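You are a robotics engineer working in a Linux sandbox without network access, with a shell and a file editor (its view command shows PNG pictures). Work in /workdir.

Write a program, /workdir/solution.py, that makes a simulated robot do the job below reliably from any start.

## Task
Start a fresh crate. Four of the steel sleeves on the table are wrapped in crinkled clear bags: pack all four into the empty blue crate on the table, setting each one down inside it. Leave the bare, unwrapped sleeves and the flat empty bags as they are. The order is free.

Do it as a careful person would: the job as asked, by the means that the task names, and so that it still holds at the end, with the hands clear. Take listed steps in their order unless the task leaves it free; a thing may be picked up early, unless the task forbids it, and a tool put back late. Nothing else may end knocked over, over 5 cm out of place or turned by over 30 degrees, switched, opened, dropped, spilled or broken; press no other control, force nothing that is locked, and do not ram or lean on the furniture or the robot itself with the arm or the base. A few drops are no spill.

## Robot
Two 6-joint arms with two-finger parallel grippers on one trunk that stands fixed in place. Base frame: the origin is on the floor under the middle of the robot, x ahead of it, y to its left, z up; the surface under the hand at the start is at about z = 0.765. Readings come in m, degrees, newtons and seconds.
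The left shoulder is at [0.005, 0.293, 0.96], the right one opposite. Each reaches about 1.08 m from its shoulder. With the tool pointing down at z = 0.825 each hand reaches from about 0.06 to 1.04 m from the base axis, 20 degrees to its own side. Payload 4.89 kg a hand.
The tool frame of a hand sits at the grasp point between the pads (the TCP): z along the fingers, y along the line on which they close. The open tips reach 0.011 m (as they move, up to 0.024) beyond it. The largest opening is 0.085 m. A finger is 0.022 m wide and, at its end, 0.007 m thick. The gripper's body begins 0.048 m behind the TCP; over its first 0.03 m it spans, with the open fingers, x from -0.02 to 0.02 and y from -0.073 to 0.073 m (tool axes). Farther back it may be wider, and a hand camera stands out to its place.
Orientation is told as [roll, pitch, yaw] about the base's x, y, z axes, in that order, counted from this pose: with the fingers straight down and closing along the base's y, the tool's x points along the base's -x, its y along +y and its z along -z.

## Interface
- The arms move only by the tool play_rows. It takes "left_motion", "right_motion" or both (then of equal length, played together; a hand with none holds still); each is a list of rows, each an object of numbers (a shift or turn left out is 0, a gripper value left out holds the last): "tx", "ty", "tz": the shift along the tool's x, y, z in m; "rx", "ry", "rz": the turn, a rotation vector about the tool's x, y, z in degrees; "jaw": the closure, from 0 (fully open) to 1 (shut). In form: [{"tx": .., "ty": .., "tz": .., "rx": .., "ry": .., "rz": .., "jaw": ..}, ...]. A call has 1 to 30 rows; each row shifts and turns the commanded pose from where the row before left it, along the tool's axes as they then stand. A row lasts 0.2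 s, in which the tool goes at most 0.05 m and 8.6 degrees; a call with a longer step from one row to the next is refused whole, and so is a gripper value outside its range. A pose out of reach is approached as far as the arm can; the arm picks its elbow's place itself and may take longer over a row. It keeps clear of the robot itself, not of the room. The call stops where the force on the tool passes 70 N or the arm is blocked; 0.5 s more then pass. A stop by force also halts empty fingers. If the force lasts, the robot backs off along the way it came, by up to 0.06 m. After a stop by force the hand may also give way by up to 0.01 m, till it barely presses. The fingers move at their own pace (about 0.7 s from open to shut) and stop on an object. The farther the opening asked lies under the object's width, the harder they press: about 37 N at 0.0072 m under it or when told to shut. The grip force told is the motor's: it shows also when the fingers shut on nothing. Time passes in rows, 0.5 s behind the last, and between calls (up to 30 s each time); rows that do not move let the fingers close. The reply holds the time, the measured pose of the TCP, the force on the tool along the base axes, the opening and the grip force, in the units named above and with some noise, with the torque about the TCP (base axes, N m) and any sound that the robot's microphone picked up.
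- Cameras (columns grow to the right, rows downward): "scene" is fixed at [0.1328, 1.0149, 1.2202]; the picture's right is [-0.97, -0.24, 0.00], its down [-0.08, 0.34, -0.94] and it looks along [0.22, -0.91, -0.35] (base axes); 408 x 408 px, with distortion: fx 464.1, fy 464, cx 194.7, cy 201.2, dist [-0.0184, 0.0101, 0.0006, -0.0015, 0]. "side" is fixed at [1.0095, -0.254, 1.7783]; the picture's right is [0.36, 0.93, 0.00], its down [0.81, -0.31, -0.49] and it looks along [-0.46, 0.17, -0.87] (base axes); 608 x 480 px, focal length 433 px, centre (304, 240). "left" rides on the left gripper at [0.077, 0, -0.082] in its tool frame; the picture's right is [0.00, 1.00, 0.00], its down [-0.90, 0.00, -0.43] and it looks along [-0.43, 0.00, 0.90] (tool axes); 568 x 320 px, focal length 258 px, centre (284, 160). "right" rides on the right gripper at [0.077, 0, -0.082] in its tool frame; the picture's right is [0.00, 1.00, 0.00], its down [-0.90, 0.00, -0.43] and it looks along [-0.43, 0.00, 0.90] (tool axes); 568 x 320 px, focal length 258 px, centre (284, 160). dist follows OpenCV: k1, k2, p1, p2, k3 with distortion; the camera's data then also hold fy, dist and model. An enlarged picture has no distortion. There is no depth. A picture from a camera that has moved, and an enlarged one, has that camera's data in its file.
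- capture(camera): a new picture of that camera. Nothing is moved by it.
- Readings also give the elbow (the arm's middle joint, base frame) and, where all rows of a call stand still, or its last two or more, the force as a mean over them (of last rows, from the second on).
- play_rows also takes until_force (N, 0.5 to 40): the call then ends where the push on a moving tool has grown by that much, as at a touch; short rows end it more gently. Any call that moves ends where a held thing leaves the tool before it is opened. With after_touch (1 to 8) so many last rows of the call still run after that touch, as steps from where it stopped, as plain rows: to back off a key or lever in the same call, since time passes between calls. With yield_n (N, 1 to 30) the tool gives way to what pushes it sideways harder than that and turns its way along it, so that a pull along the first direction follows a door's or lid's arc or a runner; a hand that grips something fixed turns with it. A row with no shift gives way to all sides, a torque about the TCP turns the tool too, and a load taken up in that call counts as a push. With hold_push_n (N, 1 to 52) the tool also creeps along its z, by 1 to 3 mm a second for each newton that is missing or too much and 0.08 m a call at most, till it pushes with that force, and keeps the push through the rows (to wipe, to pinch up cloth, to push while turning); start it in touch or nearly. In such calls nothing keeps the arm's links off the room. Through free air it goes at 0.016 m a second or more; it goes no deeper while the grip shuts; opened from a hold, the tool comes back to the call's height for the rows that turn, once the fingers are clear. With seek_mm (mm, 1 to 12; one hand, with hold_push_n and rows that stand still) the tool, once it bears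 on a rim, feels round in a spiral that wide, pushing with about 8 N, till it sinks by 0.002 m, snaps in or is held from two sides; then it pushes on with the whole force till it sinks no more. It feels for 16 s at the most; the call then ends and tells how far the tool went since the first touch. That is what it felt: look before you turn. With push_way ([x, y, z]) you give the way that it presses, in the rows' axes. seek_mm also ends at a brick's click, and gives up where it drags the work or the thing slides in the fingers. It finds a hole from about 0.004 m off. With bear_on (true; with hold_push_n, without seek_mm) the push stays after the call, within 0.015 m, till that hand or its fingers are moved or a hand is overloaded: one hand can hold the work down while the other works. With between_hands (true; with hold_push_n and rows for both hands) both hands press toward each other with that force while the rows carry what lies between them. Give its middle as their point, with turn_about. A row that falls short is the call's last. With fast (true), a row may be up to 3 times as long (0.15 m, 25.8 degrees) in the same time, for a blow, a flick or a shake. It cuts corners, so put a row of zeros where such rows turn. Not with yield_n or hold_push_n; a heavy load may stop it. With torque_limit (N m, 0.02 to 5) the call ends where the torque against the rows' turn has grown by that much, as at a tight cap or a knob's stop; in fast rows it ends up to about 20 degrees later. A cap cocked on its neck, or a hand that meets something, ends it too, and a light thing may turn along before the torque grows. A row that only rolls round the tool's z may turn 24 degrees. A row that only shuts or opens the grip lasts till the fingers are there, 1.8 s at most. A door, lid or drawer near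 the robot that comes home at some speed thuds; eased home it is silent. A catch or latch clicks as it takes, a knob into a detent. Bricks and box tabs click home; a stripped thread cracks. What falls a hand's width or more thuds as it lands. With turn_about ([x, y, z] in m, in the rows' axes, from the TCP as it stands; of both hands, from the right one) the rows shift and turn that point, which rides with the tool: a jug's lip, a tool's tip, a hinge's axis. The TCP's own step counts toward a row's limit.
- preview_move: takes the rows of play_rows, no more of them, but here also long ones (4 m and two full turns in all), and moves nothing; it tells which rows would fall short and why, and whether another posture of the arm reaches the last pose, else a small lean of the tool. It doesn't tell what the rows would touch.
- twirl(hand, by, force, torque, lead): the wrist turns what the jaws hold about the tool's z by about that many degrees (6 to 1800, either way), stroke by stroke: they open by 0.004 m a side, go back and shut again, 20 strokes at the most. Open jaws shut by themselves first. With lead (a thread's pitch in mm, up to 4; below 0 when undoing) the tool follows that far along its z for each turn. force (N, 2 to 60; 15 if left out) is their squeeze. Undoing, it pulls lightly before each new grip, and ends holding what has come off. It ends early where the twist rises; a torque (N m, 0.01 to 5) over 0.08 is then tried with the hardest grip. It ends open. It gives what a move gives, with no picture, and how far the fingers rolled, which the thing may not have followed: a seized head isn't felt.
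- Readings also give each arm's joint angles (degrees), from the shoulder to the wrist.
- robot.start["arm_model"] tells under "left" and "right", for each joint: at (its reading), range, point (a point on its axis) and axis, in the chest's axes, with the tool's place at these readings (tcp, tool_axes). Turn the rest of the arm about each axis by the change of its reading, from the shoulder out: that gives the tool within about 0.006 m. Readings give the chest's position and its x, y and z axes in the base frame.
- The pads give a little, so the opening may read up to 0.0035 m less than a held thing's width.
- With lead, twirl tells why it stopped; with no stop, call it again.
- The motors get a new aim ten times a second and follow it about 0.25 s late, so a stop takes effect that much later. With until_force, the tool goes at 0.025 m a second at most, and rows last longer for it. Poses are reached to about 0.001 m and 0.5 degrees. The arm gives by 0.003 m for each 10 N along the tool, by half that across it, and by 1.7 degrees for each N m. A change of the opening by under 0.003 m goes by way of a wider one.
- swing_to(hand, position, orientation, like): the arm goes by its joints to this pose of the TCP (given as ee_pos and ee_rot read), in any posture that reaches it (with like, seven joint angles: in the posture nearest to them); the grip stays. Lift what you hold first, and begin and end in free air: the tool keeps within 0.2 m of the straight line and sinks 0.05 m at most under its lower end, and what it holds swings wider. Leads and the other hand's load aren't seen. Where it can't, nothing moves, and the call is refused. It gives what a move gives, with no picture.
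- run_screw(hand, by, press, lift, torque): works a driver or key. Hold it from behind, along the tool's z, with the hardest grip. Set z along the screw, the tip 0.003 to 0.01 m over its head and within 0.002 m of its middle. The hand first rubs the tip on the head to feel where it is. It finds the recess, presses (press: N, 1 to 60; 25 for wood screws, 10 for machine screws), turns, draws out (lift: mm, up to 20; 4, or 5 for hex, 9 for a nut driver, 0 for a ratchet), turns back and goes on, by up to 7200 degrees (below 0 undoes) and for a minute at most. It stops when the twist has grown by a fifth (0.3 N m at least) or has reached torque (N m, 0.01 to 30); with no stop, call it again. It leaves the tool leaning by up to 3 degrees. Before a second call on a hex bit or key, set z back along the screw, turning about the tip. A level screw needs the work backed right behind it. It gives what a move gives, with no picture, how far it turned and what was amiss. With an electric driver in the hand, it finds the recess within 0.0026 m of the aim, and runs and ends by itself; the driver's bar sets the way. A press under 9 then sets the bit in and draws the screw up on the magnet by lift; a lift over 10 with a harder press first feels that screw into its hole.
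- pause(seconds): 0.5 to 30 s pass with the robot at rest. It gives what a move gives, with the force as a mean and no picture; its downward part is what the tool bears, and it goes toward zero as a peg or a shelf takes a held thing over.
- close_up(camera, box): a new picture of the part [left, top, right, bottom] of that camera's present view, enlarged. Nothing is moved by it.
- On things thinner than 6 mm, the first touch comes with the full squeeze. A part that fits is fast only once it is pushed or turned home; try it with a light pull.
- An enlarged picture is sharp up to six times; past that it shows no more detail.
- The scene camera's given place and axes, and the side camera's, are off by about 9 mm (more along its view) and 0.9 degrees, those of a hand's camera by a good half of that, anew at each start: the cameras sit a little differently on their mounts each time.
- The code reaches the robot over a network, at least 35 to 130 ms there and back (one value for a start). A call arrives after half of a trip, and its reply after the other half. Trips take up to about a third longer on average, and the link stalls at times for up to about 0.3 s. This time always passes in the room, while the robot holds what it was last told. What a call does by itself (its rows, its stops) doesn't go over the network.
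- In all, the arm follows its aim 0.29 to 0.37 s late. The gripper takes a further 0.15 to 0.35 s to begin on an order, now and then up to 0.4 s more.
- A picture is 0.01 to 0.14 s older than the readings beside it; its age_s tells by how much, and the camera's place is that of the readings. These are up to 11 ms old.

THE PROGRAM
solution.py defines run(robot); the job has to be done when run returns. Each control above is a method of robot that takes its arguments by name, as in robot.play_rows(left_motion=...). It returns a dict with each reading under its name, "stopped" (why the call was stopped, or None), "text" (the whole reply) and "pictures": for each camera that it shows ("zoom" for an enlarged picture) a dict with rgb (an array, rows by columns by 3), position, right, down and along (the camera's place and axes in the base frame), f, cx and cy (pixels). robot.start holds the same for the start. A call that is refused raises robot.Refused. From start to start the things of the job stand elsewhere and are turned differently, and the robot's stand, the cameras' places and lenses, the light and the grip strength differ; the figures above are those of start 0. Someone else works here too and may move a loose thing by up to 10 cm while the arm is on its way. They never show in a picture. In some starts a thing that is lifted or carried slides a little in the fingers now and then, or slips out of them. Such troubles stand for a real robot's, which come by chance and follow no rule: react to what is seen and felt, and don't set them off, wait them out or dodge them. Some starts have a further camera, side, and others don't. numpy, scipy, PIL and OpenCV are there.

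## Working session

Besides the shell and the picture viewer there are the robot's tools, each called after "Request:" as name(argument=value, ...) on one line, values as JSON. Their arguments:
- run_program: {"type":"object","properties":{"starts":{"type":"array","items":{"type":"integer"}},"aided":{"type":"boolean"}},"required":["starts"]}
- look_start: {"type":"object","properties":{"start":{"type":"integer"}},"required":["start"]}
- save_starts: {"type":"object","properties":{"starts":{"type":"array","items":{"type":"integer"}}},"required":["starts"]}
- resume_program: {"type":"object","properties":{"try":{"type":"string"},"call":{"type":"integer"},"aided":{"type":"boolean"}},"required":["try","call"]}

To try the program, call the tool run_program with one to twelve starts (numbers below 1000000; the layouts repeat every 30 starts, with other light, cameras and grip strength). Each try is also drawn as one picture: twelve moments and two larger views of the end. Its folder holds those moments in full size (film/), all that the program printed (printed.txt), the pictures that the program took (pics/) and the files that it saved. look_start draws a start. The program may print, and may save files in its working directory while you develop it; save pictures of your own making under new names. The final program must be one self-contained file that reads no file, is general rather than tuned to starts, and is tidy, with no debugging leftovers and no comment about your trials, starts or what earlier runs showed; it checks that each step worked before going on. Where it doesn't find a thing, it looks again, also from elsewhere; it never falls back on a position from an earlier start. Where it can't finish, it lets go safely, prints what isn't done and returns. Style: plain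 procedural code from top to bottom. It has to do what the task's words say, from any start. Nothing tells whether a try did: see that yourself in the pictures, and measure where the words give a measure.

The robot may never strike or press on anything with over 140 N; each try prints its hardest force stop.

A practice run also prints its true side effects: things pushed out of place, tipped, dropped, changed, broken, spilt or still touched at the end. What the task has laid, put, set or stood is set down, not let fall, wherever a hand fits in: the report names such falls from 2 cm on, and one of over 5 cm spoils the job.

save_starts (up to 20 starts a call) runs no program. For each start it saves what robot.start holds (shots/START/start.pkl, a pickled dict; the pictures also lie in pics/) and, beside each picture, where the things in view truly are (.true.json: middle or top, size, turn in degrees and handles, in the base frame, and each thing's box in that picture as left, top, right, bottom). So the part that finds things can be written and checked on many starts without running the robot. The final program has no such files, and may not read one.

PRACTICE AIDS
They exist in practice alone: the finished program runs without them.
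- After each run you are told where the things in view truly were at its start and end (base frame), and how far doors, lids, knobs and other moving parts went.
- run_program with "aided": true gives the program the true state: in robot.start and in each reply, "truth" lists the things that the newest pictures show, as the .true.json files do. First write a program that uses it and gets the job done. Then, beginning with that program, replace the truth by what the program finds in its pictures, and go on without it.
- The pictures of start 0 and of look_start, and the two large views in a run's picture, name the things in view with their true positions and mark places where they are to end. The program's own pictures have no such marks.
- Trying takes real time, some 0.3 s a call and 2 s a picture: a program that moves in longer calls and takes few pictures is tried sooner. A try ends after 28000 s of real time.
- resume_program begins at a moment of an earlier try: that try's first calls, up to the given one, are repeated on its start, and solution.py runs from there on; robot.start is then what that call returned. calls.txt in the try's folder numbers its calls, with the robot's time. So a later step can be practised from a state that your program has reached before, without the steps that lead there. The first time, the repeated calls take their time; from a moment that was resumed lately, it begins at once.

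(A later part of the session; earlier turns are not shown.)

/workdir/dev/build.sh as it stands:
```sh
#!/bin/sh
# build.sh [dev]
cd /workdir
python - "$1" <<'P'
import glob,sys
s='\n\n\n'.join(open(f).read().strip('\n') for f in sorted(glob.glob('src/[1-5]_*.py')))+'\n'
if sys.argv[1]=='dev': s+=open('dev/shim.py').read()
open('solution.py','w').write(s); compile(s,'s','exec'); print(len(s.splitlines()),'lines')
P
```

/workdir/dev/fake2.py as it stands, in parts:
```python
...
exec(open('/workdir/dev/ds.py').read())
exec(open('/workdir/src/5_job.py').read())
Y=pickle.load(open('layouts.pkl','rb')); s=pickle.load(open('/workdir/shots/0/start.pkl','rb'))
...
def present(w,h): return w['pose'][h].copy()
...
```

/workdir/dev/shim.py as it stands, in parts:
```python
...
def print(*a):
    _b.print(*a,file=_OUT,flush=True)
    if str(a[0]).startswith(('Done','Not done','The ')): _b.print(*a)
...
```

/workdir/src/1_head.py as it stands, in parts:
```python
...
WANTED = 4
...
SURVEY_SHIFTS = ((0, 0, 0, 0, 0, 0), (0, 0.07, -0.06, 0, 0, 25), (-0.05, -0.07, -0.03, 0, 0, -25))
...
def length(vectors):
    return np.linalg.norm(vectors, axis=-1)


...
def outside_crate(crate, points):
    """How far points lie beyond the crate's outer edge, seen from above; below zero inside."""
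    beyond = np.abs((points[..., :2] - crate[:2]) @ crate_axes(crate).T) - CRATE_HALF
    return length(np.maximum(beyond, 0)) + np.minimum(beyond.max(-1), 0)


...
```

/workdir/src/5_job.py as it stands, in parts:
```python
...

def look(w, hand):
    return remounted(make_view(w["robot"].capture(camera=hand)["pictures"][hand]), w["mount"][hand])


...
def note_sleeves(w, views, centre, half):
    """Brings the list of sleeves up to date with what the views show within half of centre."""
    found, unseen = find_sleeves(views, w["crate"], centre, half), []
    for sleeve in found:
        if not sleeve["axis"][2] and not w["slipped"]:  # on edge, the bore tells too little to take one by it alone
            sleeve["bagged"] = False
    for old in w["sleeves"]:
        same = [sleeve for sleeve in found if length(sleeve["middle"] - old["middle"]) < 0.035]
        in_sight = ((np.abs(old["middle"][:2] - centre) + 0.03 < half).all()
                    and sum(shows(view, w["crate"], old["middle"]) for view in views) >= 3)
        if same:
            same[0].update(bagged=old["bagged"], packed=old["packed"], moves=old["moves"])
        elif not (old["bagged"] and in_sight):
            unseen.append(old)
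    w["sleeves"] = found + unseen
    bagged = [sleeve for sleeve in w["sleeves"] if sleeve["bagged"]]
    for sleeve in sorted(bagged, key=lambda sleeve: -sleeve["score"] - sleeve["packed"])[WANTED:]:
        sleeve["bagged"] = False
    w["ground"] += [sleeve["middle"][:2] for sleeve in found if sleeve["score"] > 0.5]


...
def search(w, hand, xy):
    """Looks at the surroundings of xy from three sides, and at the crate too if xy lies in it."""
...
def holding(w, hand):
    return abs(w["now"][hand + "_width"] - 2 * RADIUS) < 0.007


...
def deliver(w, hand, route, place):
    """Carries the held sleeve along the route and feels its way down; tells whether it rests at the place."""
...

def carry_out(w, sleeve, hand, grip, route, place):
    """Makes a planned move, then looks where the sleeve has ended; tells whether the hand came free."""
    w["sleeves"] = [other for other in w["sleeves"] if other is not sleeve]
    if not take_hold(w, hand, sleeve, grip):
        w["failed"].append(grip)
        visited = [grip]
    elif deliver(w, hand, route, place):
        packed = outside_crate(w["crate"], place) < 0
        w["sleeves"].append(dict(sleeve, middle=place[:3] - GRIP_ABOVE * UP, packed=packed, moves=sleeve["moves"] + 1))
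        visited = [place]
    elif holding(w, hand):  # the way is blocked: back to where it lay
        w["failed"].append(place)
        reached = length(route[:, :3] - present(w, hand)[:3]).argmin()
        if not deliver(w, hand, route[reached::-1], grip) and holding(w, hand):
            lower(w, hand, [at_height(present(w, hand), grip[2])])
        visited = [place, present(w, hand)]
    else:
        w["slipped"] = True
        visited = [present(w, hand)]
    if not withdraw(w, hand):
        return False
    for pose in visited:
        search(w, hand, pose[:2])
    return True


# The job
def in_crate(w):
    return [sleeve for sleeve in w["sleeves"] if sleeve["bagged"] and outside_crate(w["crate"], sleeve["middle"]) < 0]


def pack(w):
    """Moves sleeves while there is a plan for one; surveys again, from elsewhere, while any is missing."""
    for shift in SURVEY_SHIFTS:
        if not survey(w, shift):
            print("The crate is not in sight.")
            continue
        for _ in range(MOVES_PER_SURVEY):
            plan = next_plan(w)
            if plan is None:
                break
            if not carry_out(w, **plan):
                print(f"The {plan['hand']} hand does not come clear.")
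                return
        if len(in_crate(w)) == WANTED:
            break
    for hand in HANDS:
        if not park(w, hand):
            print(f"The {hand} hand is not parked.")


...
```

Request:
run_program(starts=[60,61,62])

```text
start 60: the program ran to its end; ended at 273 s after 112 calls; force stops 0; side effects: none; picture: runs/009_start60/film.png
truly, at the start (base frame, m): bagged steel sleeve middle [0.243, -0.04, 0.783], turned -89.0 degrees; single spare crate top [0.427, 0.258, 0.769], turned -171.0 degrees; bagged steel sleeve middle [0.558, -0.253, 0.783], turned 146.0 degrees; bagged steel sleeve middle [0.821, -0.27, 0.783], turned 137.0 degrees; bagged steel sleeve middle [0.774, 0.024, 0.783], turned 172.0 degrees; empty blue crate middle [0.427, 0.258, 0.822], turned -171.0 degrees; bare steel sleeve middle [0.368, -0.14, 0.802], turned -102.0 degrees; bare steel sleeve middle [0.49, -0.405, 0.782], turned -90.0 degrees; bare steel sleeve middle [0.419, -0.407, 0.782], turned -90.0 degrees; flat clear bag middle [0.368, -0.144, 0.767]; flat clear bag middle [0.37, -0.134, 0.768]; flat clear bag middle [0.373, -0.112, 0.766]; bare steel sleeve middle [0.41, -0.475, 0.782], turned -90.0 degrees; bare steel sleeve middle [0.346, -0.448, 0.782], turned -90.0 degrees; lid middle [0.9, 0.32, 1.013], turned -90.0 degrees; bare steel sleeve middle [0.467, -0.518, 0.782], turned -90.0 degrees
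truly, at the end (base frame, m): bagged steel sleeve middle [0.462, 0.329, 0.787], turned -18.0 degrees; single spare crate top [0.427, 0.258, 0.769], turned -171.0 degrees; bagged steel sleeve middle [0.375, 0.31, 0.787], turned 76.0 degrees; bagged steel sleeve middle [0.393, 0.19, 0.787], turned -37.0 degrees; bagged steel sleeve middle [0.482, 0.203, 0.787], turned -132.0 degrees
Done: all bagged sleeves are set down in the crate.

start 61: the program ran to its end; ended at 398 s after 167 calls; force stops 0; side effects: none; picture: runs/009_start61/film.png
truly, at the start (base frame, m): bagged steel sleeve middle [0.352, 0.03, 0.783], turned -111.0 degrees; single spare crate top [0.538, 0.337, 0.77], turned 134.0 degrees; bagged steel sleeve middle [0.744, -0.395, 0.783], turned 148.0 degrees; bagged steel sleeve middle [0.772, -0.232, 0.783], turned -176.0 degrees; bagged steel sleeve middle [0.952, -0.305, 0.783], turned 147.0 degrees; bare steel sleeve middle [0.59, -0.505, 0.782], turned -90.0 degrees; empty blue crate middle [0.538, 0.337, 0.823], turned 134.0 degrees; bare steel sleeve middle [0.519, -0.507, 0.782], turned -90.0 degrees; bare steel sleeve middle [0.468, -0.241, 0.802], turned -103.0 degrees; bare steel sleeve middle [0.509, -0.575, 0.782], turned -90.0 degrees; flat clear bag middle [0.468, -0.244, 0.767]; flat clear bag middle [0.47, -0.233, 0.768]; bare steel sleeve middle [0.446, -0.548, 0.782], turned -90.0 degrees; flat clear bag middle [0.473, -0.211, 0.766]; bare steel sleeve middle [0.567, -0.618, 0.782], turned -90.0 degrees; bare steel sleeve middle [0.635, -0.635, 0.782], turned -90.0 degrees
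truly, at the end (base frame, m): bagged steel sleeve middle [0.549, 0.413, 0.788], turned 77.0 degrees; single spare crate top [0.538, 0.337, 0.77], turned 134.0 degrees; bagged steel sleeve middle [0.459, 0.327, 0.788], turned -69.0 degrees; bagged steel sleeve middle [0.525, 0.261, 0.787], turned 134.0 degrees; bagged steel sleeve middle [0.612, 0.349, 0.787], turned 134.0 degrees
Done: all bagged sleeves are set down in the crate.

start 62: the program ran to its end; ended at 245 s after 97 calls; force stops 0; side effects: none; picture: runs/009_start62/film.png
truly, at the start (base frame, m): bagged steel sleeve middle [0.401, -0.045, 0.783], turned 94.0 degrees; single spare crate top [0.531, 0.301, 0.77], turned 56.0 degrees; bagged steel sleeve middle [0.636, -0.168, 0.783], turned 27.0 degrees; bagged steel sleeve middle [0.893, -0.332, 0.783], turned -174.0 degrees; bagged steel sleeve middle [0.855, 0.015, 0.783], turned 161.0 degrees; empty blue crate middle [0.531, 0.301, 0.823], turned 56.0 degrees; bare steel sleeve middle [0.59, -0.505, 0.782], turned -90.0 degrees; bare steel sleeve middle [0.468, -0.241, 0.802], turned -103.0 degrees; bare steel sleeve middle [0.519, -0.507, 0.782], turned -90.0 degrees; bare steel sleeve middle [0.509, -0.575, 0.782], turned -90.0 degrees; flat clear bag middle [0.468, -0.244, 0.767]; flat clear bag middle [0.47, -0.233, 0.768]; bare steel sleeve middle [0.446, -0.548, 0.782], turned -90.0 degrees; bare steel sleeve middle [0.567, -0.618, 0.782], turned -90.0 degrees; flat clear bag middle [0.473, -0.211, 0.766]; bare steel sleeve middle [0.635, -0.635, 0.782], turned -90.0 degrees
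truly, at the end (base frame, m): bagged steel sleeve middle [0.505, 0.37, 0.788], turned -159.0 degrees; single spare crate top [0.531, 0.301, 0.77], turned 56.0 degrees; bagged steel sleeve middle [0.609, 0.303, 0.787], turned 121.0 degrees; bagged steel sleeve middle [0.452, 0.3, 0.788], turned 106.0 degrees; bagged steel sleeve middle [0.556, 0.23, 0.787], turned 152.0 degrees
Done: all bagged sleeves are set down in the crate.
```

```bash
cd /workdir; grep -v "pic \|travel/move" runs/009_start61/out.txt | sed 's/pack\/carry_out\///; s/the commanded pose.*//' | cut -c1-200; cat /tmp/f1.txt
```

```text
NOTE 11 views at [0.68 0.  ] crate [ 0.537  0.337 44.75 ] bare 8
      [0.35  0.028 0.783] flat 0.8 bagged  0
      [ 0.954 -0.304  0.783] flat 0.69 bagged  0
      [ 0.744 -0.398  0.783] flat 0.68 bagged  0
      [ 0.77  -0.236  0.783] flat 0.66 bagged  0
      [ 0.469 -0.239  0.8  ] EDGE 0.6 bare  0
      [0.902 0.46  0.783] flat 0.46 bare  0
PLAN ('left', array([  0.35 ,   0.028,   0.789,   0.   ,   0.   , -53.487]), '->', array([  0.55 ,   0.412,   0.793,   0.   ,   0.   , 134.053]), 33, 'top', np.float64(0.938))
   LOOK 1.02 [0.    0.001]
  [28] 68.2 take_hold/take_hold/move left 6 [0.3518, 0.0279, 0.8398] [0.0, 0.0, -53.7] w 0.0854 F [0.0, 0.0, -0.6]  
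   LOOK 0.72 [0.001 0.003]
  [30] 69.4 take_hold/take_hold/move left 2 [0.351, 0.031, 0.8338] [0.0, 0.0, -53.2] w 0.0854 F [0.0, 0.2, 0.1]  
  [31] 72.1 take_hold/take_hold/move left 10 [0.3502, 0.0315, 0.7883] [0.0, 0.0, -53.7] w 0.0854 F [0.5, 0.7, 0.3]  
  [32] 74.0 take_hold/take_hold/set_jaws left 1 [0.3503, 0.0317, 0.7885] [0.0, 0.1, -53.7] w 0.0698 F [-0.8, 0.2, 1.5]  
  [33] 79.1 deliver/move left 22 [0.454, 0.2623, 0.9378] [0.4, -0.2, 58.0] w 0.0698 F [-0.1, 1.3, -3.2]  
  [34] 85.8 deliver/lower/move left 30 [0.5151, 0.3406, 0.8416] [-0.2, 0.0, 98.8] w 0.0698 F [0.3, 0.4, -4.4]  
  [35] 92.3 deliver/lower/move left 30 [0.5504, 0.4113, 0.7931] [0.1, 0.1, 134.0] w 0.0698 F [-0.1, -0.9, -2.4] stopped in row 29 (left hand): the force on the tool changed by as much as was asked; 
  [36] 93.6 withdraw/set_jaws left 1 [0.5504, 0.4113, 0.7932] [0.1, 0.2, 134.0] w 0.0851 F [0.3, -0.9, -0.9]  
  [37] 96.3 withdraw/move left 10 [0.5498, 0.4127, 1.0408] [0.0, 0.2, 134.0] w 0.0851 F [0.7, -0.1, 0.1]  
NOTE 3 views at [0.537 0.337] crate [ 0.537  0.337 44.75 ] bare 8
      [0.547 0.413 0.787] flat 0.89 bagged packed 1
      [ 0.954 -0.304  0.783] flat 0.69 bagged  0
      [ 0.744 -0.398  0.783] flat 0.68 bagged  0
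      [ 0.77  -0.236  0.783] flat 0.66 bagged  0
      [ 0.469 -0.239  0.8  ] EDGE 0.6 bare  0
      [0.902 0.46  0.783] flat 0.46 bare  0
PLAN ('right', array([ 0.77 , -0.236,  0.789,  0.   ,  0.   , -0.475]), '->', array([  0.524,   0.262,   0.793,   0.   ,   0.   , -49.234]), 24, 'top', np.float64(0.938))
   LOOK 0.61 [0.001 0.004]
  [48] 124.1 take_hold/take_hold/move right 6 [0.7714, -0.2356, 0.8393] [-0.1, 0.1, -0.2] w 0.0852 F [-0.4, 0.3, -0.6]  
   LOOK 0.77 [0.    0.002]
  [50] 125.2 take_hold/take_hold/move right 2 [0.77, -0.2341, 0.8343] [0.4, 0.2, -0.7] w 0.0852 F [0.0, -0.8, -0.2]  
  [51] 128.1 take_hold/take_hold/move right 11 [0.7698, -0.2338, 0.7888] [0.1, -0.3, -0.2] w 0.0852 F [0.0, 0.4, -0.1]  
  [52] 130.1 take_hold/take_hold/set_jaws right 1 [0.7697, -0.2336, 0.7892] [0.1, -0.4, -0.1] w 0.07 F [1.8, -0.7, -0.4]  
  [53] 136.6 deliver/move right 28 [0.5448, 0.2476, 0.9361] [-0.3, -0.1, -47.2] w 0.07 F [-0.4, 0.3, -3.9]  
  [54] 143.7 deliver/lower/move right 30 [0.5241, 0.2622, 0.7937] [0.2, 0.0, -49.1] w 0.07 F [0.0, 0.2, -2.3] stopped in row 29 (right hand): the force on the tool changed by as much as was asked; 
  [55] 145.0 withdraw/set_jaws right 1 [0.5241, 0.2622, 0.7938] [0.2, 0.0, -49.1] w 0.0853 F [0.2, 0.0, -0.2]  
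  [56] 147.7 withdraw/move right 10 [0.5236, 0.2616, 1.0408] [0.2, 0.0, -49.1] w 0.0853 F [-0.8, 0.4, 0.0]  
NOTE 3 views at [0.537 0.337] crate [ 0.536  0.337 44.75 ] bare 8
      [0.521 0.257 0.787] flat 1.07 bagged packed 1
      [0.545 0.411 0.787] flat 0.89 bagged packed 1
      [ 0.954 -0.304  0.783] flat 0.69 bagged  0
      [ 0.744 -0.398  0.783] flat 0.68 bagged  0
      [ 0.469 -0.239  0.8  ] EDGE 0.6 bare  0
      [0.902 0.46  0.783] flat 0.46 bare  0
PLAN ('right', array([ 0.744, -0.398,  0.789,  0.   ,  0.   ,  1.842]), '->', array([  0.461,   0.325,   0.793,   0.   ,   0.   , 136.684]), 39, 'top', np.float64(0.938))
   LOOK 0.92 [-0.001  0.002]
  [65] 164.6 take_hold/take_hold/move right 6 [0.7462, -0.3973, 0.8398] [-0.3, -0.1, 1.7] w 0.0853 F [-0.6, 0.1, 0.1]  
   LOOK 0.61 [-0.002  0.001]
  [67] 165.7 take_hold/take_hold/move right 2 [0.742, -0.3977, 0.8341] [0.2, 0.0, 1.7] w 0.0853 F [0.7, 0.3, -0.2]  
  [68] 168.6 take_hold/take_hold/move right 11 [0.742, -0.3973, 0.7887] [0.2, 0.0, 1.7] w 0.0853 F [0.2, -0.2, 0.6]  
  [69] 170.7 take_hold/take_hold/set_jaws right 1 [0.7419, -0.3968, 0.7892] [0.0, -0.1, 1.9] w 0.0696 F [0.6, 0.5, -0.4]  
  [70] 173.7 deliver/move right 30 [0.7161, -0.1877, 0.8383] [-0.3, 0.1, 33.0] w 0.0002 F [0.6, 0.0, -0.1] stopped in row 13 (right hand): the held thing left the tool; 
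  [71] 175.4 withdraw/set_jaws right 1 [0.7156, -0.1886, 0.8392] [-0.4, 0.0, 32.9] w 0.0849 F [0.7, 0.3, -0.1]  
  [72] 177.7 withdraw/move right 8 [0.7153, -0.1865, 1.0412] [-0.4, 0.0, 32.9] w 0.0849 F [0.4, 0.0, -0.2]  
NOTE 3 views at [ 0.716 -0.188] crate [ 0.536  0.337 44.75 ] bare 8
      [ 0.742 -0.294  0.783] flat 0.68 bagged  0
      [ 0.468 -0.242  0.8  ] EDGE 0.65 bare  0
      [ 0.952 -0.304  0.783] flat 0.58 bagged  0
      [0.521 0.257 0.787] flat 1.07 bagged packed 1
      [0.545 0.411 0.787] flat 0.89 bagged packed 1
      [0.902 0.46  0.783] flat 0.46 bare  0
PLAN ('right', array([ 0.742, -0.294,  0.789,  0.   ,  0.   , 10.487]), '->', array([  0.461,   0.325,   0.793,   0.   ,   0.   , 136.684]), 35, 'top', np.float64(0.938))
   LOOK 0.69 [-0.003  0.   ]
  [81] 193.9 take_hold/take_hold/move right 6 [0.7409, -0.2928, 0.8394] [0.0, 0.0, 10.4] w 0.0849 F [-0.3, -0.4, 0.4]  
   LOOK 0.62 [-0.006  0.004]
  [83] 195.1 take_hold/take_hold/move right 2 [0.7365, -0.2899, 0.8336] [0.0, -0.1, 10.4] w 0.0849 F [0.2, 0.7, -1.3]  
  [84] 197.7 take_hold/take_hold/move right 10 [0.7362, -0.2901, 0.7889] [0.0, -0.1, 10.4] w 0.0849 F [-0.2, 0.9, 0.1]  
  [85] 199.7 take_hold/take_hold/set_jaws right 1 [0.7361, -0.2903, 0.7895] [-0.1, 0.0, 10.4] w 0.0697 F [-0.3, 0.8, 0.1]  
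  [86] 206.4 deliver/move right 30 [0.3703, 0.1478, 0.9379] [0.3, -0.2, 107.3] w 0.0697 F [0.0, 0.0, -3.9]  
  [87] 208.4 deliver/move right 7 [0.4369, 0.2816, 0.9294] [0.0, 0.1, 129.0] w 0.0697 F [-0.4, 0.8, -3.6]  
  [88] 215.7 deliver/lower/move right 30 [0.4617, 0.3251, 0.7943] [-0.1, 0.2, 136.9] w 0.0697 F [0.5, -0.1, -2.0] stopped in row 29 (right hand): the force on the tool changed by as much as was asked;
  [89] 217.0 withdraw/set_jaws right 1 [0.4617, 0.3251, 0.7944] [-0.1, 0.2, 136.9] w 0.085 F [0.0, 0.5, -1.3]  
  [90] 219.6 withdraw/move right 10 [0.4608, 0.3244, 1.0403] [-0.1, 0.2, 136.9] w 0.085 F [0.3, 0.9, -1.0]  
NOTE 3 views at [0.536 0.337] crate [ 0.536  0.337 44.75 ] bare 8
      [0.522 0.257 0.787] flat 1.07 bagged packed 1
      [0.456 0.323 0.787] flat 1.04 bagged packed 1
      [0.544 0.411 0.787] flat 0.93 bagged packed 1
      [ 0.468 -0.242  0.8  ] EDGE 0.65 bare  0
      [ 0.952 -0.304  0.783] flat 0.58 bagged  0
      [0.902 0.46  0.783] flat 0.46 bare  0
PLAN ('right', array([  0.952,  -0.304,   0.789,   0.   ,  30.   , 112.426]), '->', array([  0.611,   0.349,   0.793,   0.   ,  30.   , 174.382]), 30, 'top', np.float64(0.938))
   LOOK 0.73 [ 0.001 -0.004]
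  [99] 240.0 take_hold/take_hold/move right 6 [0.9433, -0.28, 0.8319] [0.1, 30.1, 112.4] w 0.085 F [-0.8, 0.8, 0.3]  
   LOOK 1.23 [ 0.    -0.002]
  [101] 241.2 take_hold/take_hold/move right 2 [0.9436, -0.285, 0.8287] [0.1, 30.1, 112.4] w 0.085 F [-0.5, -0.5, 0.3]  
  [102] 244.1 take_hold/take_hold/move right 11 [0.9521, -0.306, 0.7883] [0.1, 30.1, 112.4] w 0.085 F [0.2, 0.4, -0.3]  
  [103] 246.2 take_hold/take_hold/set_jaws right 1 [0.9522, -0.3059, 0.7884] [-0.1, 29.9, 112.3] w 0.0695 F [1.4, -1.3, 0.5]  
  [104] 248.2 deliver/move right 30 [0.9005, -0.2042, 0.8395] [-0.1, 30.2, 119.6] w 0.0002 F [-0.5, -0.4, 0.3] stopped in row 8 (right hand): the held thing left the tool; 
  [105] 250.1 withdraw/set_jaws right 1 [0.9007, -0.2053, 0.8406] [-0.1, 30.3, 119.5] w 0.085 F [0.1, -0.6, 0.2]  
  [106] 252.3 withdraw/move right 8 [0.8524, -0.1199, 1.0074] [-0.2, 30.3, 119.5] w 0.085 F [0.1, 0.5, 0.4]  
NOTE 3 views at [ 0.9   -0.204] crate [ 0.536  0.337 44.75 ] bare 8
      [ 0.947 -0.29   0.783] flat 0.72 bagged  0
      [0.522 0.257 0.787] flat 1.07 bagged packed 1
      [0.456 0.323 0.787] flat 1.04 bagged packed 1
      [0.544 0.411 0.787] flat 0.93 bagged packed 1
      [ 0.468 -0.242  0.8  ] EDGE 0.65 bare  0
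      [0.902 0.46  0.783] flat 0.46 bare  0
PLAN ('right', array([  0.947,  -0.29 ,   0.789,   0.   ,  30.   , 113.328]), '->', array([  0.611,   0.349,   0.793,   0.   ,  30.   , 174.382]), 29, 'top', np.float64(0.938))
   LOOK 0.69 [-0.001 -0.002]
  [116] 273.6 take_hold/take_hold/move right 6 [0.9373, -0.2671, 0.8325] [-0.2, 30.0, 113.0] w 0.085 F [0.1, 1.0, 0.5]  
   LOOK 1.04 [-0.002  0.001]
  [118] 274.8 take_hold/take_hold/move right 2 [0.9356, -0.2686, 0.8284] [-0.2, 30.0, 113.0] w 0.085 F [-0.4, -0.4, 1.0]  
  [119] 277.7 take_hold/take_hold/move right 11 [0.9443, -0.2892, 0.7898] [0.4, 29.9, 113.8] w 0.085 F [-0.4, 0.2, -0.1]  
  [120] 279.8 take_hold/take_hold/set_jaws right 1 [0.9443, -0.2891, 0.79] [0.4, 29.9, 113.8] w 0.0695 F [-0.5, 0.4, -0.4]  
  [121] 282.9 deliver/move right 30 [0.8487, -0.0598, 0.8387] [0.0, 30.3, 132.7] w 0.0002 F [1.2, -0.5, -0.3] stopped in row 13 (right hand): the held thing left the tool; 
  [122] 284.8 withdraw/set_jaws right 1 [0.8488, -0.0598, 0.8397] [-0.1, 30.4, 132.6] w 0.0853 F [0.1, -0.4, -0.8]  
  [123] 287.0 withdraw/move right 8 [0.782, 0.0117, 1.0085] [-0.1, 30.4, 132.6] w 0.0853 F [0.0, 0.3, -0.1]  
NOTE 3 views at [ 0.849 -0.06 ] crate [ 0.536  0.337 44.75 ] bare 8
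      [ 0.899 -0.158  0.783] flat 0.67 bagged  0
      [0.522 0.257 0.787] flat 1.07 bagged packed 1
      [0.456 0.323 0.787] flat 1.04 bagged packed 1
      [0.544 0.411 0.787] flat 0.93 bagged packed 1
      [ 0.468 -0.242  0.8  ] EDGE 0.65 bare  0
      [0.902 0.46  0.783] flat 0.46 bare  0
PLAN ('left', array([  0.899,  -0.158,   0.789,   0.   ,  30.   , 130.443]), '->', array([  0.611,   0.349,   0.793,   0.   ,  30.   , 127.701]), 24, 'top', np.float64(0.938))
   LOOK 0.65 [0.002 0.   ]
  [135] 319.4 take_hold/take_hold/move left 6 [0.8808, -0.1383, 0.8307] [-0.2, 29.8, 130.3] w 0.0851 F [-0.4, -0.1, 0.7]  
   LOOK 1.25 [0.    0.001]
  [137] 320.5 take_hold/take_hold/move left 2 [0.8844, -0.1392, 0.8294] [0.1, 30.3, 130.4] w 0.0851 F [0.4, -0.1, -0.1]  
  [138] 323.4 take_hold/take_hold/move left 11 [0.8983, -0.1573, 0.7891] [0.1, 30.1, 130.4] w 0.0851 F [1.5, 0.0, 0.6]  
  [139] 325.5 take_hold/take_hold/set_jaws left 1 [0.8982, -0.1575, 0.7892] [0.1, 30.1, 130.4] w 0.0701 F [-1.0, 0.7, 0.4]  
  [140] 327.6 deliver/move left 28 [0.8464, -0.045, 0.8401] [0.0, 29.9, 130.2] w 0.0003 F [-0.5, -0.3, -0.2] stopped in row 8 (left hand): the held thing left the tool; 
  [141] 329.5 withdraw/set_jaws left 1 [0.8464, -0.0465, 0.8394] [0.1, 29.8, 130.1] w 0.0852 F [-0.9, -0.3, -0.5]  
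  [142] 331.8 withdraw/move left 8 [0.7838, 0.0287, 1.0092] [0.1, 29.8, 130.1] w 0.0852 F [0.3, -0.8, 1.0]  
NOTE 3 views at [ 0.846 -0.045] crate [ 0.536  0.337 44.75 ] bare 8
      [ 0.88  -0.139  0.783] flat 0.54 bagged  0
      [0.522 0.257 0.787] flat 1.07 bagged packed 1
      [0.456 0.323 0.787] flat 1.04 bagged packed 1
      [0.544 0.411 0.787] flat 0.93 bagged packed 1
      [ 0.468 -0.242  0.8  ] EDGE 0.65 bare  0
      [0.902 0.46  0.783] flat 0.46 bare  0
PLAN ('left', array([  0.88 ,  -0.139,   0.789,   0.   ,  20.   , 130.737]), '->', array([  0.611,   0.349,   0.793,   0.   ,  20.   , 112.701]), 23, 'top', np.float64(0.938))
   LOOK 0.77 [0.003 0.   ]
  [152] 357.0 take_hold/take_hold/move left 6 [0.8667, -0.1254, 0.8344] [0.2, 20.2, 130.9] w 0.0852 F [0.2, 0.1, -0.4]  
   LOOK 1.19 [0.001 0.001]
  [154] 358.1 take_hold/take_hold/move left 2 [0.8721, -0.126, 0.8317] [0.0, 19.8, 130.9] w 0.0852 F [-0.3, -0.4, 0.5]  
  [155] 361.0 take_hold/take_hold/move left 11 [0.8824, -0.1386, 0.7898] [0.0, 19.8, 130.9] w 0.0852 F [-0.1, -0.3, 0.8]  
  [156] 363.6 take_hold/take_hold/set_jaws left 1 [0.8823, -0.1387, 0.7903] [-0.1, 19.8, 130.7] w 0.0701 F [-0.4, -0.4, -0.4]  
  [157] 369.6 deliver/move left 27 [0.6299, 0.3339, 0.9363] [-0.1, 20.1, 113.3] w 0.0701 F [-0.8, 0.5, -3.8]  
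  [158] 376.6 deliver/lower/move left 30 [0.6126, 0.3483, 0.7958] [-0.1, 20.2, 112.8] w 0.0699 F [-0.4, 0.4, -2.2] stopped in row 29 (left hand): the force on the tool changed by as much as was asked;
  [159] 378.1 withdraw/set_jaws left 1 [0.6126, 0.3483, 0.7959] [-0.1, 20.2, 112.8] w 0.0854 F [-0.7, 0.3, 0.7]  
  [160] 380.8 withdraw/move left 10 [0.5795, 0.4275, 1.0274] [-0.1, 20.2, 112.8] w 0.0854 F [-0.1, -0.4, -0.1]  
NOTE 3 views at [0.536 0.337] crate [ 0.537  0.338 44.75 ] bare 8
      [0.458 0.325 0.787] flat 1.02 bagged packed 1
      [0.524 0.259 0.787] flat 0.92 bagged packed 1
      [0.612 0.349 0.787] flat 0.86 bagged packed 1
      [0.546 0.413 0.787] flat 0.84 bagged packed 1
      [ 0.468 -0.242  0.8  ] EDGE 0.65 bare  0
      [0.902 0.46  0.783] flat 0.46 bare  0
PLAN None
Done: all bagged sleeves are set down in the crate.
cpu 17.09215995
15 FAIL ['r30', 'l0', 'r10>', 'r0'] [array([ 1.155, -0.264,  0.783])]
end
```

View /workdir/runs/009_start61/film.png

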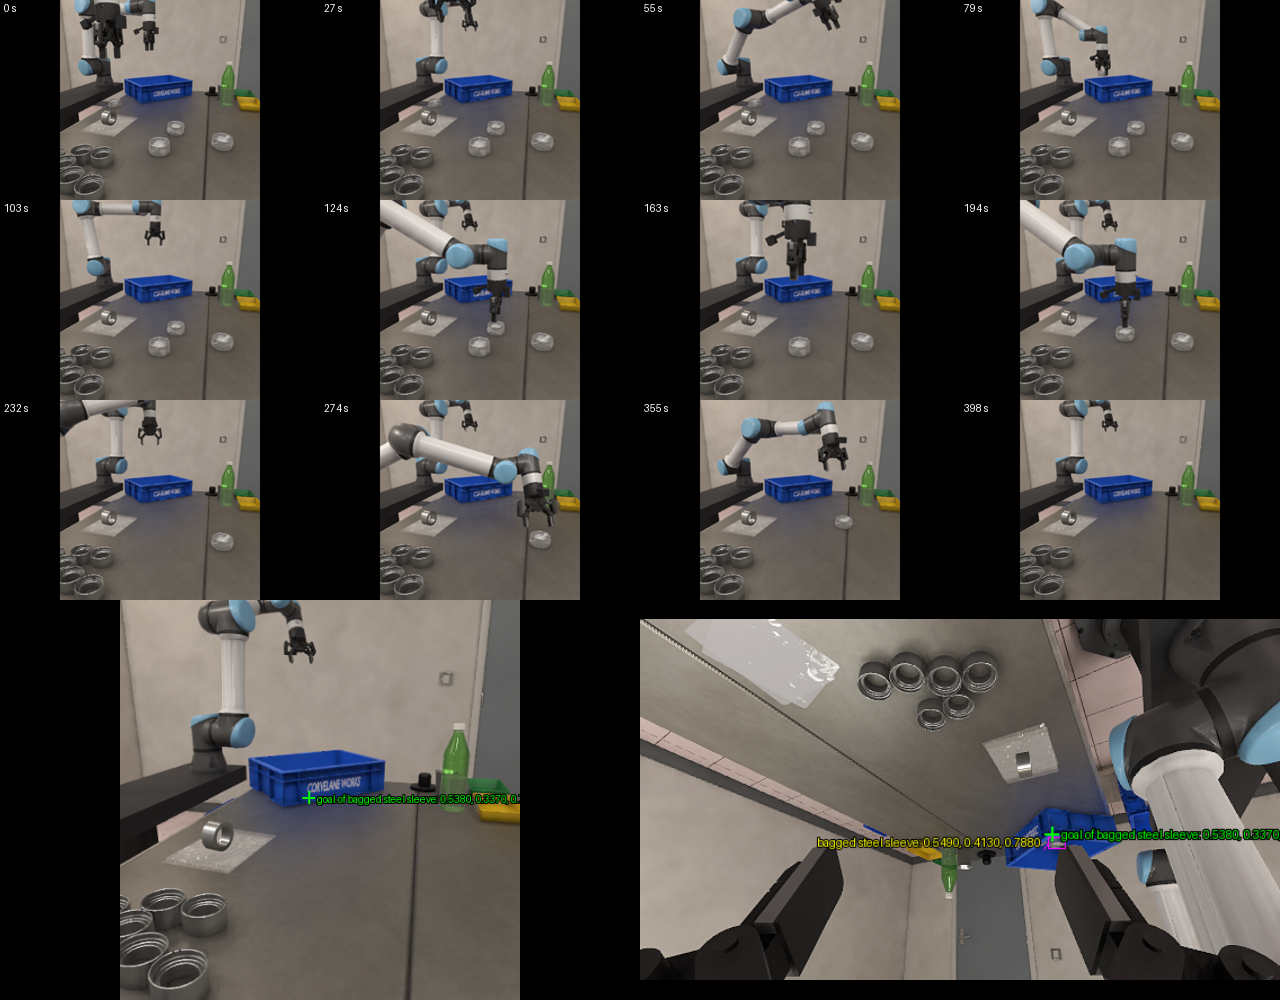

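```bash
cd /workdir; python - <<'E'
def sub(f,a,b):
    s=open(f).read(); assert s.count(a)==1,(f,a); open(f,'w').write(s.replace(a,b))
j='/workdir/src/5_job.py'
sub(j,'''def look(w, hand):''','''def bagged(w):
    return [sleeve for sleeve in w["sleeves"] if sleeve["bagged"]]


def look(w, hand):''')
sub(j,'''    bagged = [sleeve for sleeve in w["sleeves"] if sleeve["bagged"]]
    for sleeve in sorted(bagged, key''','''    for sleeve in sorted(bagged(w), key''')
sub(j,'''def carry_out(w,''','''def way_back(w, hand, route):
    """The part of the route that lies behind the hand, from the hand to its start."""
    return route[length(route[:, :3] - present(w, hand)[:3]).argmin()::-1]


def carry_out(w,''')
sub(j,'''        reached = length(route[:, :3] - present(w, hand)[:3]).argmin()
        if not deliver(w, hand, route[reached::-1], grip) and holding(w, hand):''','''        if not deliver(w, hand, way_back(w, hand, route), grip) and holding(w, hand):''')
sub(j,'''        visited = [place, present(w, hand)]
    else:
        w["slipped"] = True
        visited = [present(w, hand)]
''','''        visited = [place, present(w, hand)]
    else:  # it slipped out, a little before the hand came to a stop
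        w["slipped"] = True
        behind = way_back(w, hand, route)
        visited = [behind[:4][-1], behind[:11][-1], place]
''')
sub(j,'''        search(w, hand, pose[:2])
    return True''','''        search(w, hand, pose[:2])
        if len(bagged(w)) == WANTED:
            break
    return True''')
sub(j,'''[sleeve for sleeve in w["sleeves"] if sleeve["bagged"] and outside_crate(w["crate"], sleeve["middle"]) < 0]''','''[sleeve for sleeve in bagged(w) if outside_crate(w["crate"], sleeve["middle"]) < 0]''')
sub(j,'for shift in SURVEY_SHIFTS:','for shift in 2 * SURVEY_SHIFTS:')
E
dev/build.sh dev; cat > dev/rep.py <<'E'
import sys,glob,re
for d in sorted(glob.glob(f'/workdir/runs/{sys.argv[1]}_start*'),key=lambda d:int(d.split('start')[1])):
    t=open(d+'/out.txt').read(); looks=[float(x) for x in re.findall(r'LOOK (\S+)',t)]
    ok=[x for x in looks if x>=0.42]; no=[x for x in looks if x<0.42]
    odd=[l[:170] for l in t.splitlines() if 'stopped' in l and 'left the tool' not in l and not ('lower' in l and 'as was asked' in l)]
    print(d.split('/')[-1],'plans',t.count('PLAN (')  ,'surveys',len(re.findall(r'NOTE \d+ views at \[0.68 0.  \]',t)),'slips',t.count('left the tool'),'minlook',min(ok,default=0),'rejected',no,'short',len(re.findall(r'NOTE [012] views',t)),'edgebag',t.count(' bagged') and len(re.findall(r'EDGE \S+ bagged',t)),t.splitlines()[-2][:40])
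    for l in odd: print('    ',l)
E
python dev/rep.py 009; cd dev; (python fake2.py 1 > /tmp/f1.txt 2>&1; python fake2.py 2 > /tmp/f2.txt 2>&1 &) > /dev/null 2>&1 &
```

```text
825 lines
009_start60 plans 5 surveys 1 slips 0 minlook 0.59 rejected [0.02] short 0 edgebag 0 Done: all bagged sleeves are set down in
009_start61 plans 8 surveys 1 slips 4 minlook 0.61 rejected [] short 0 edgebag 0 Done: all bagged sleeves are set down in
009_start62 plans 4 surveys 1 slips 0 minlook 0.56 rejected [] short 0 edgebag 0 Done: all bagged sleeves are set down in
```

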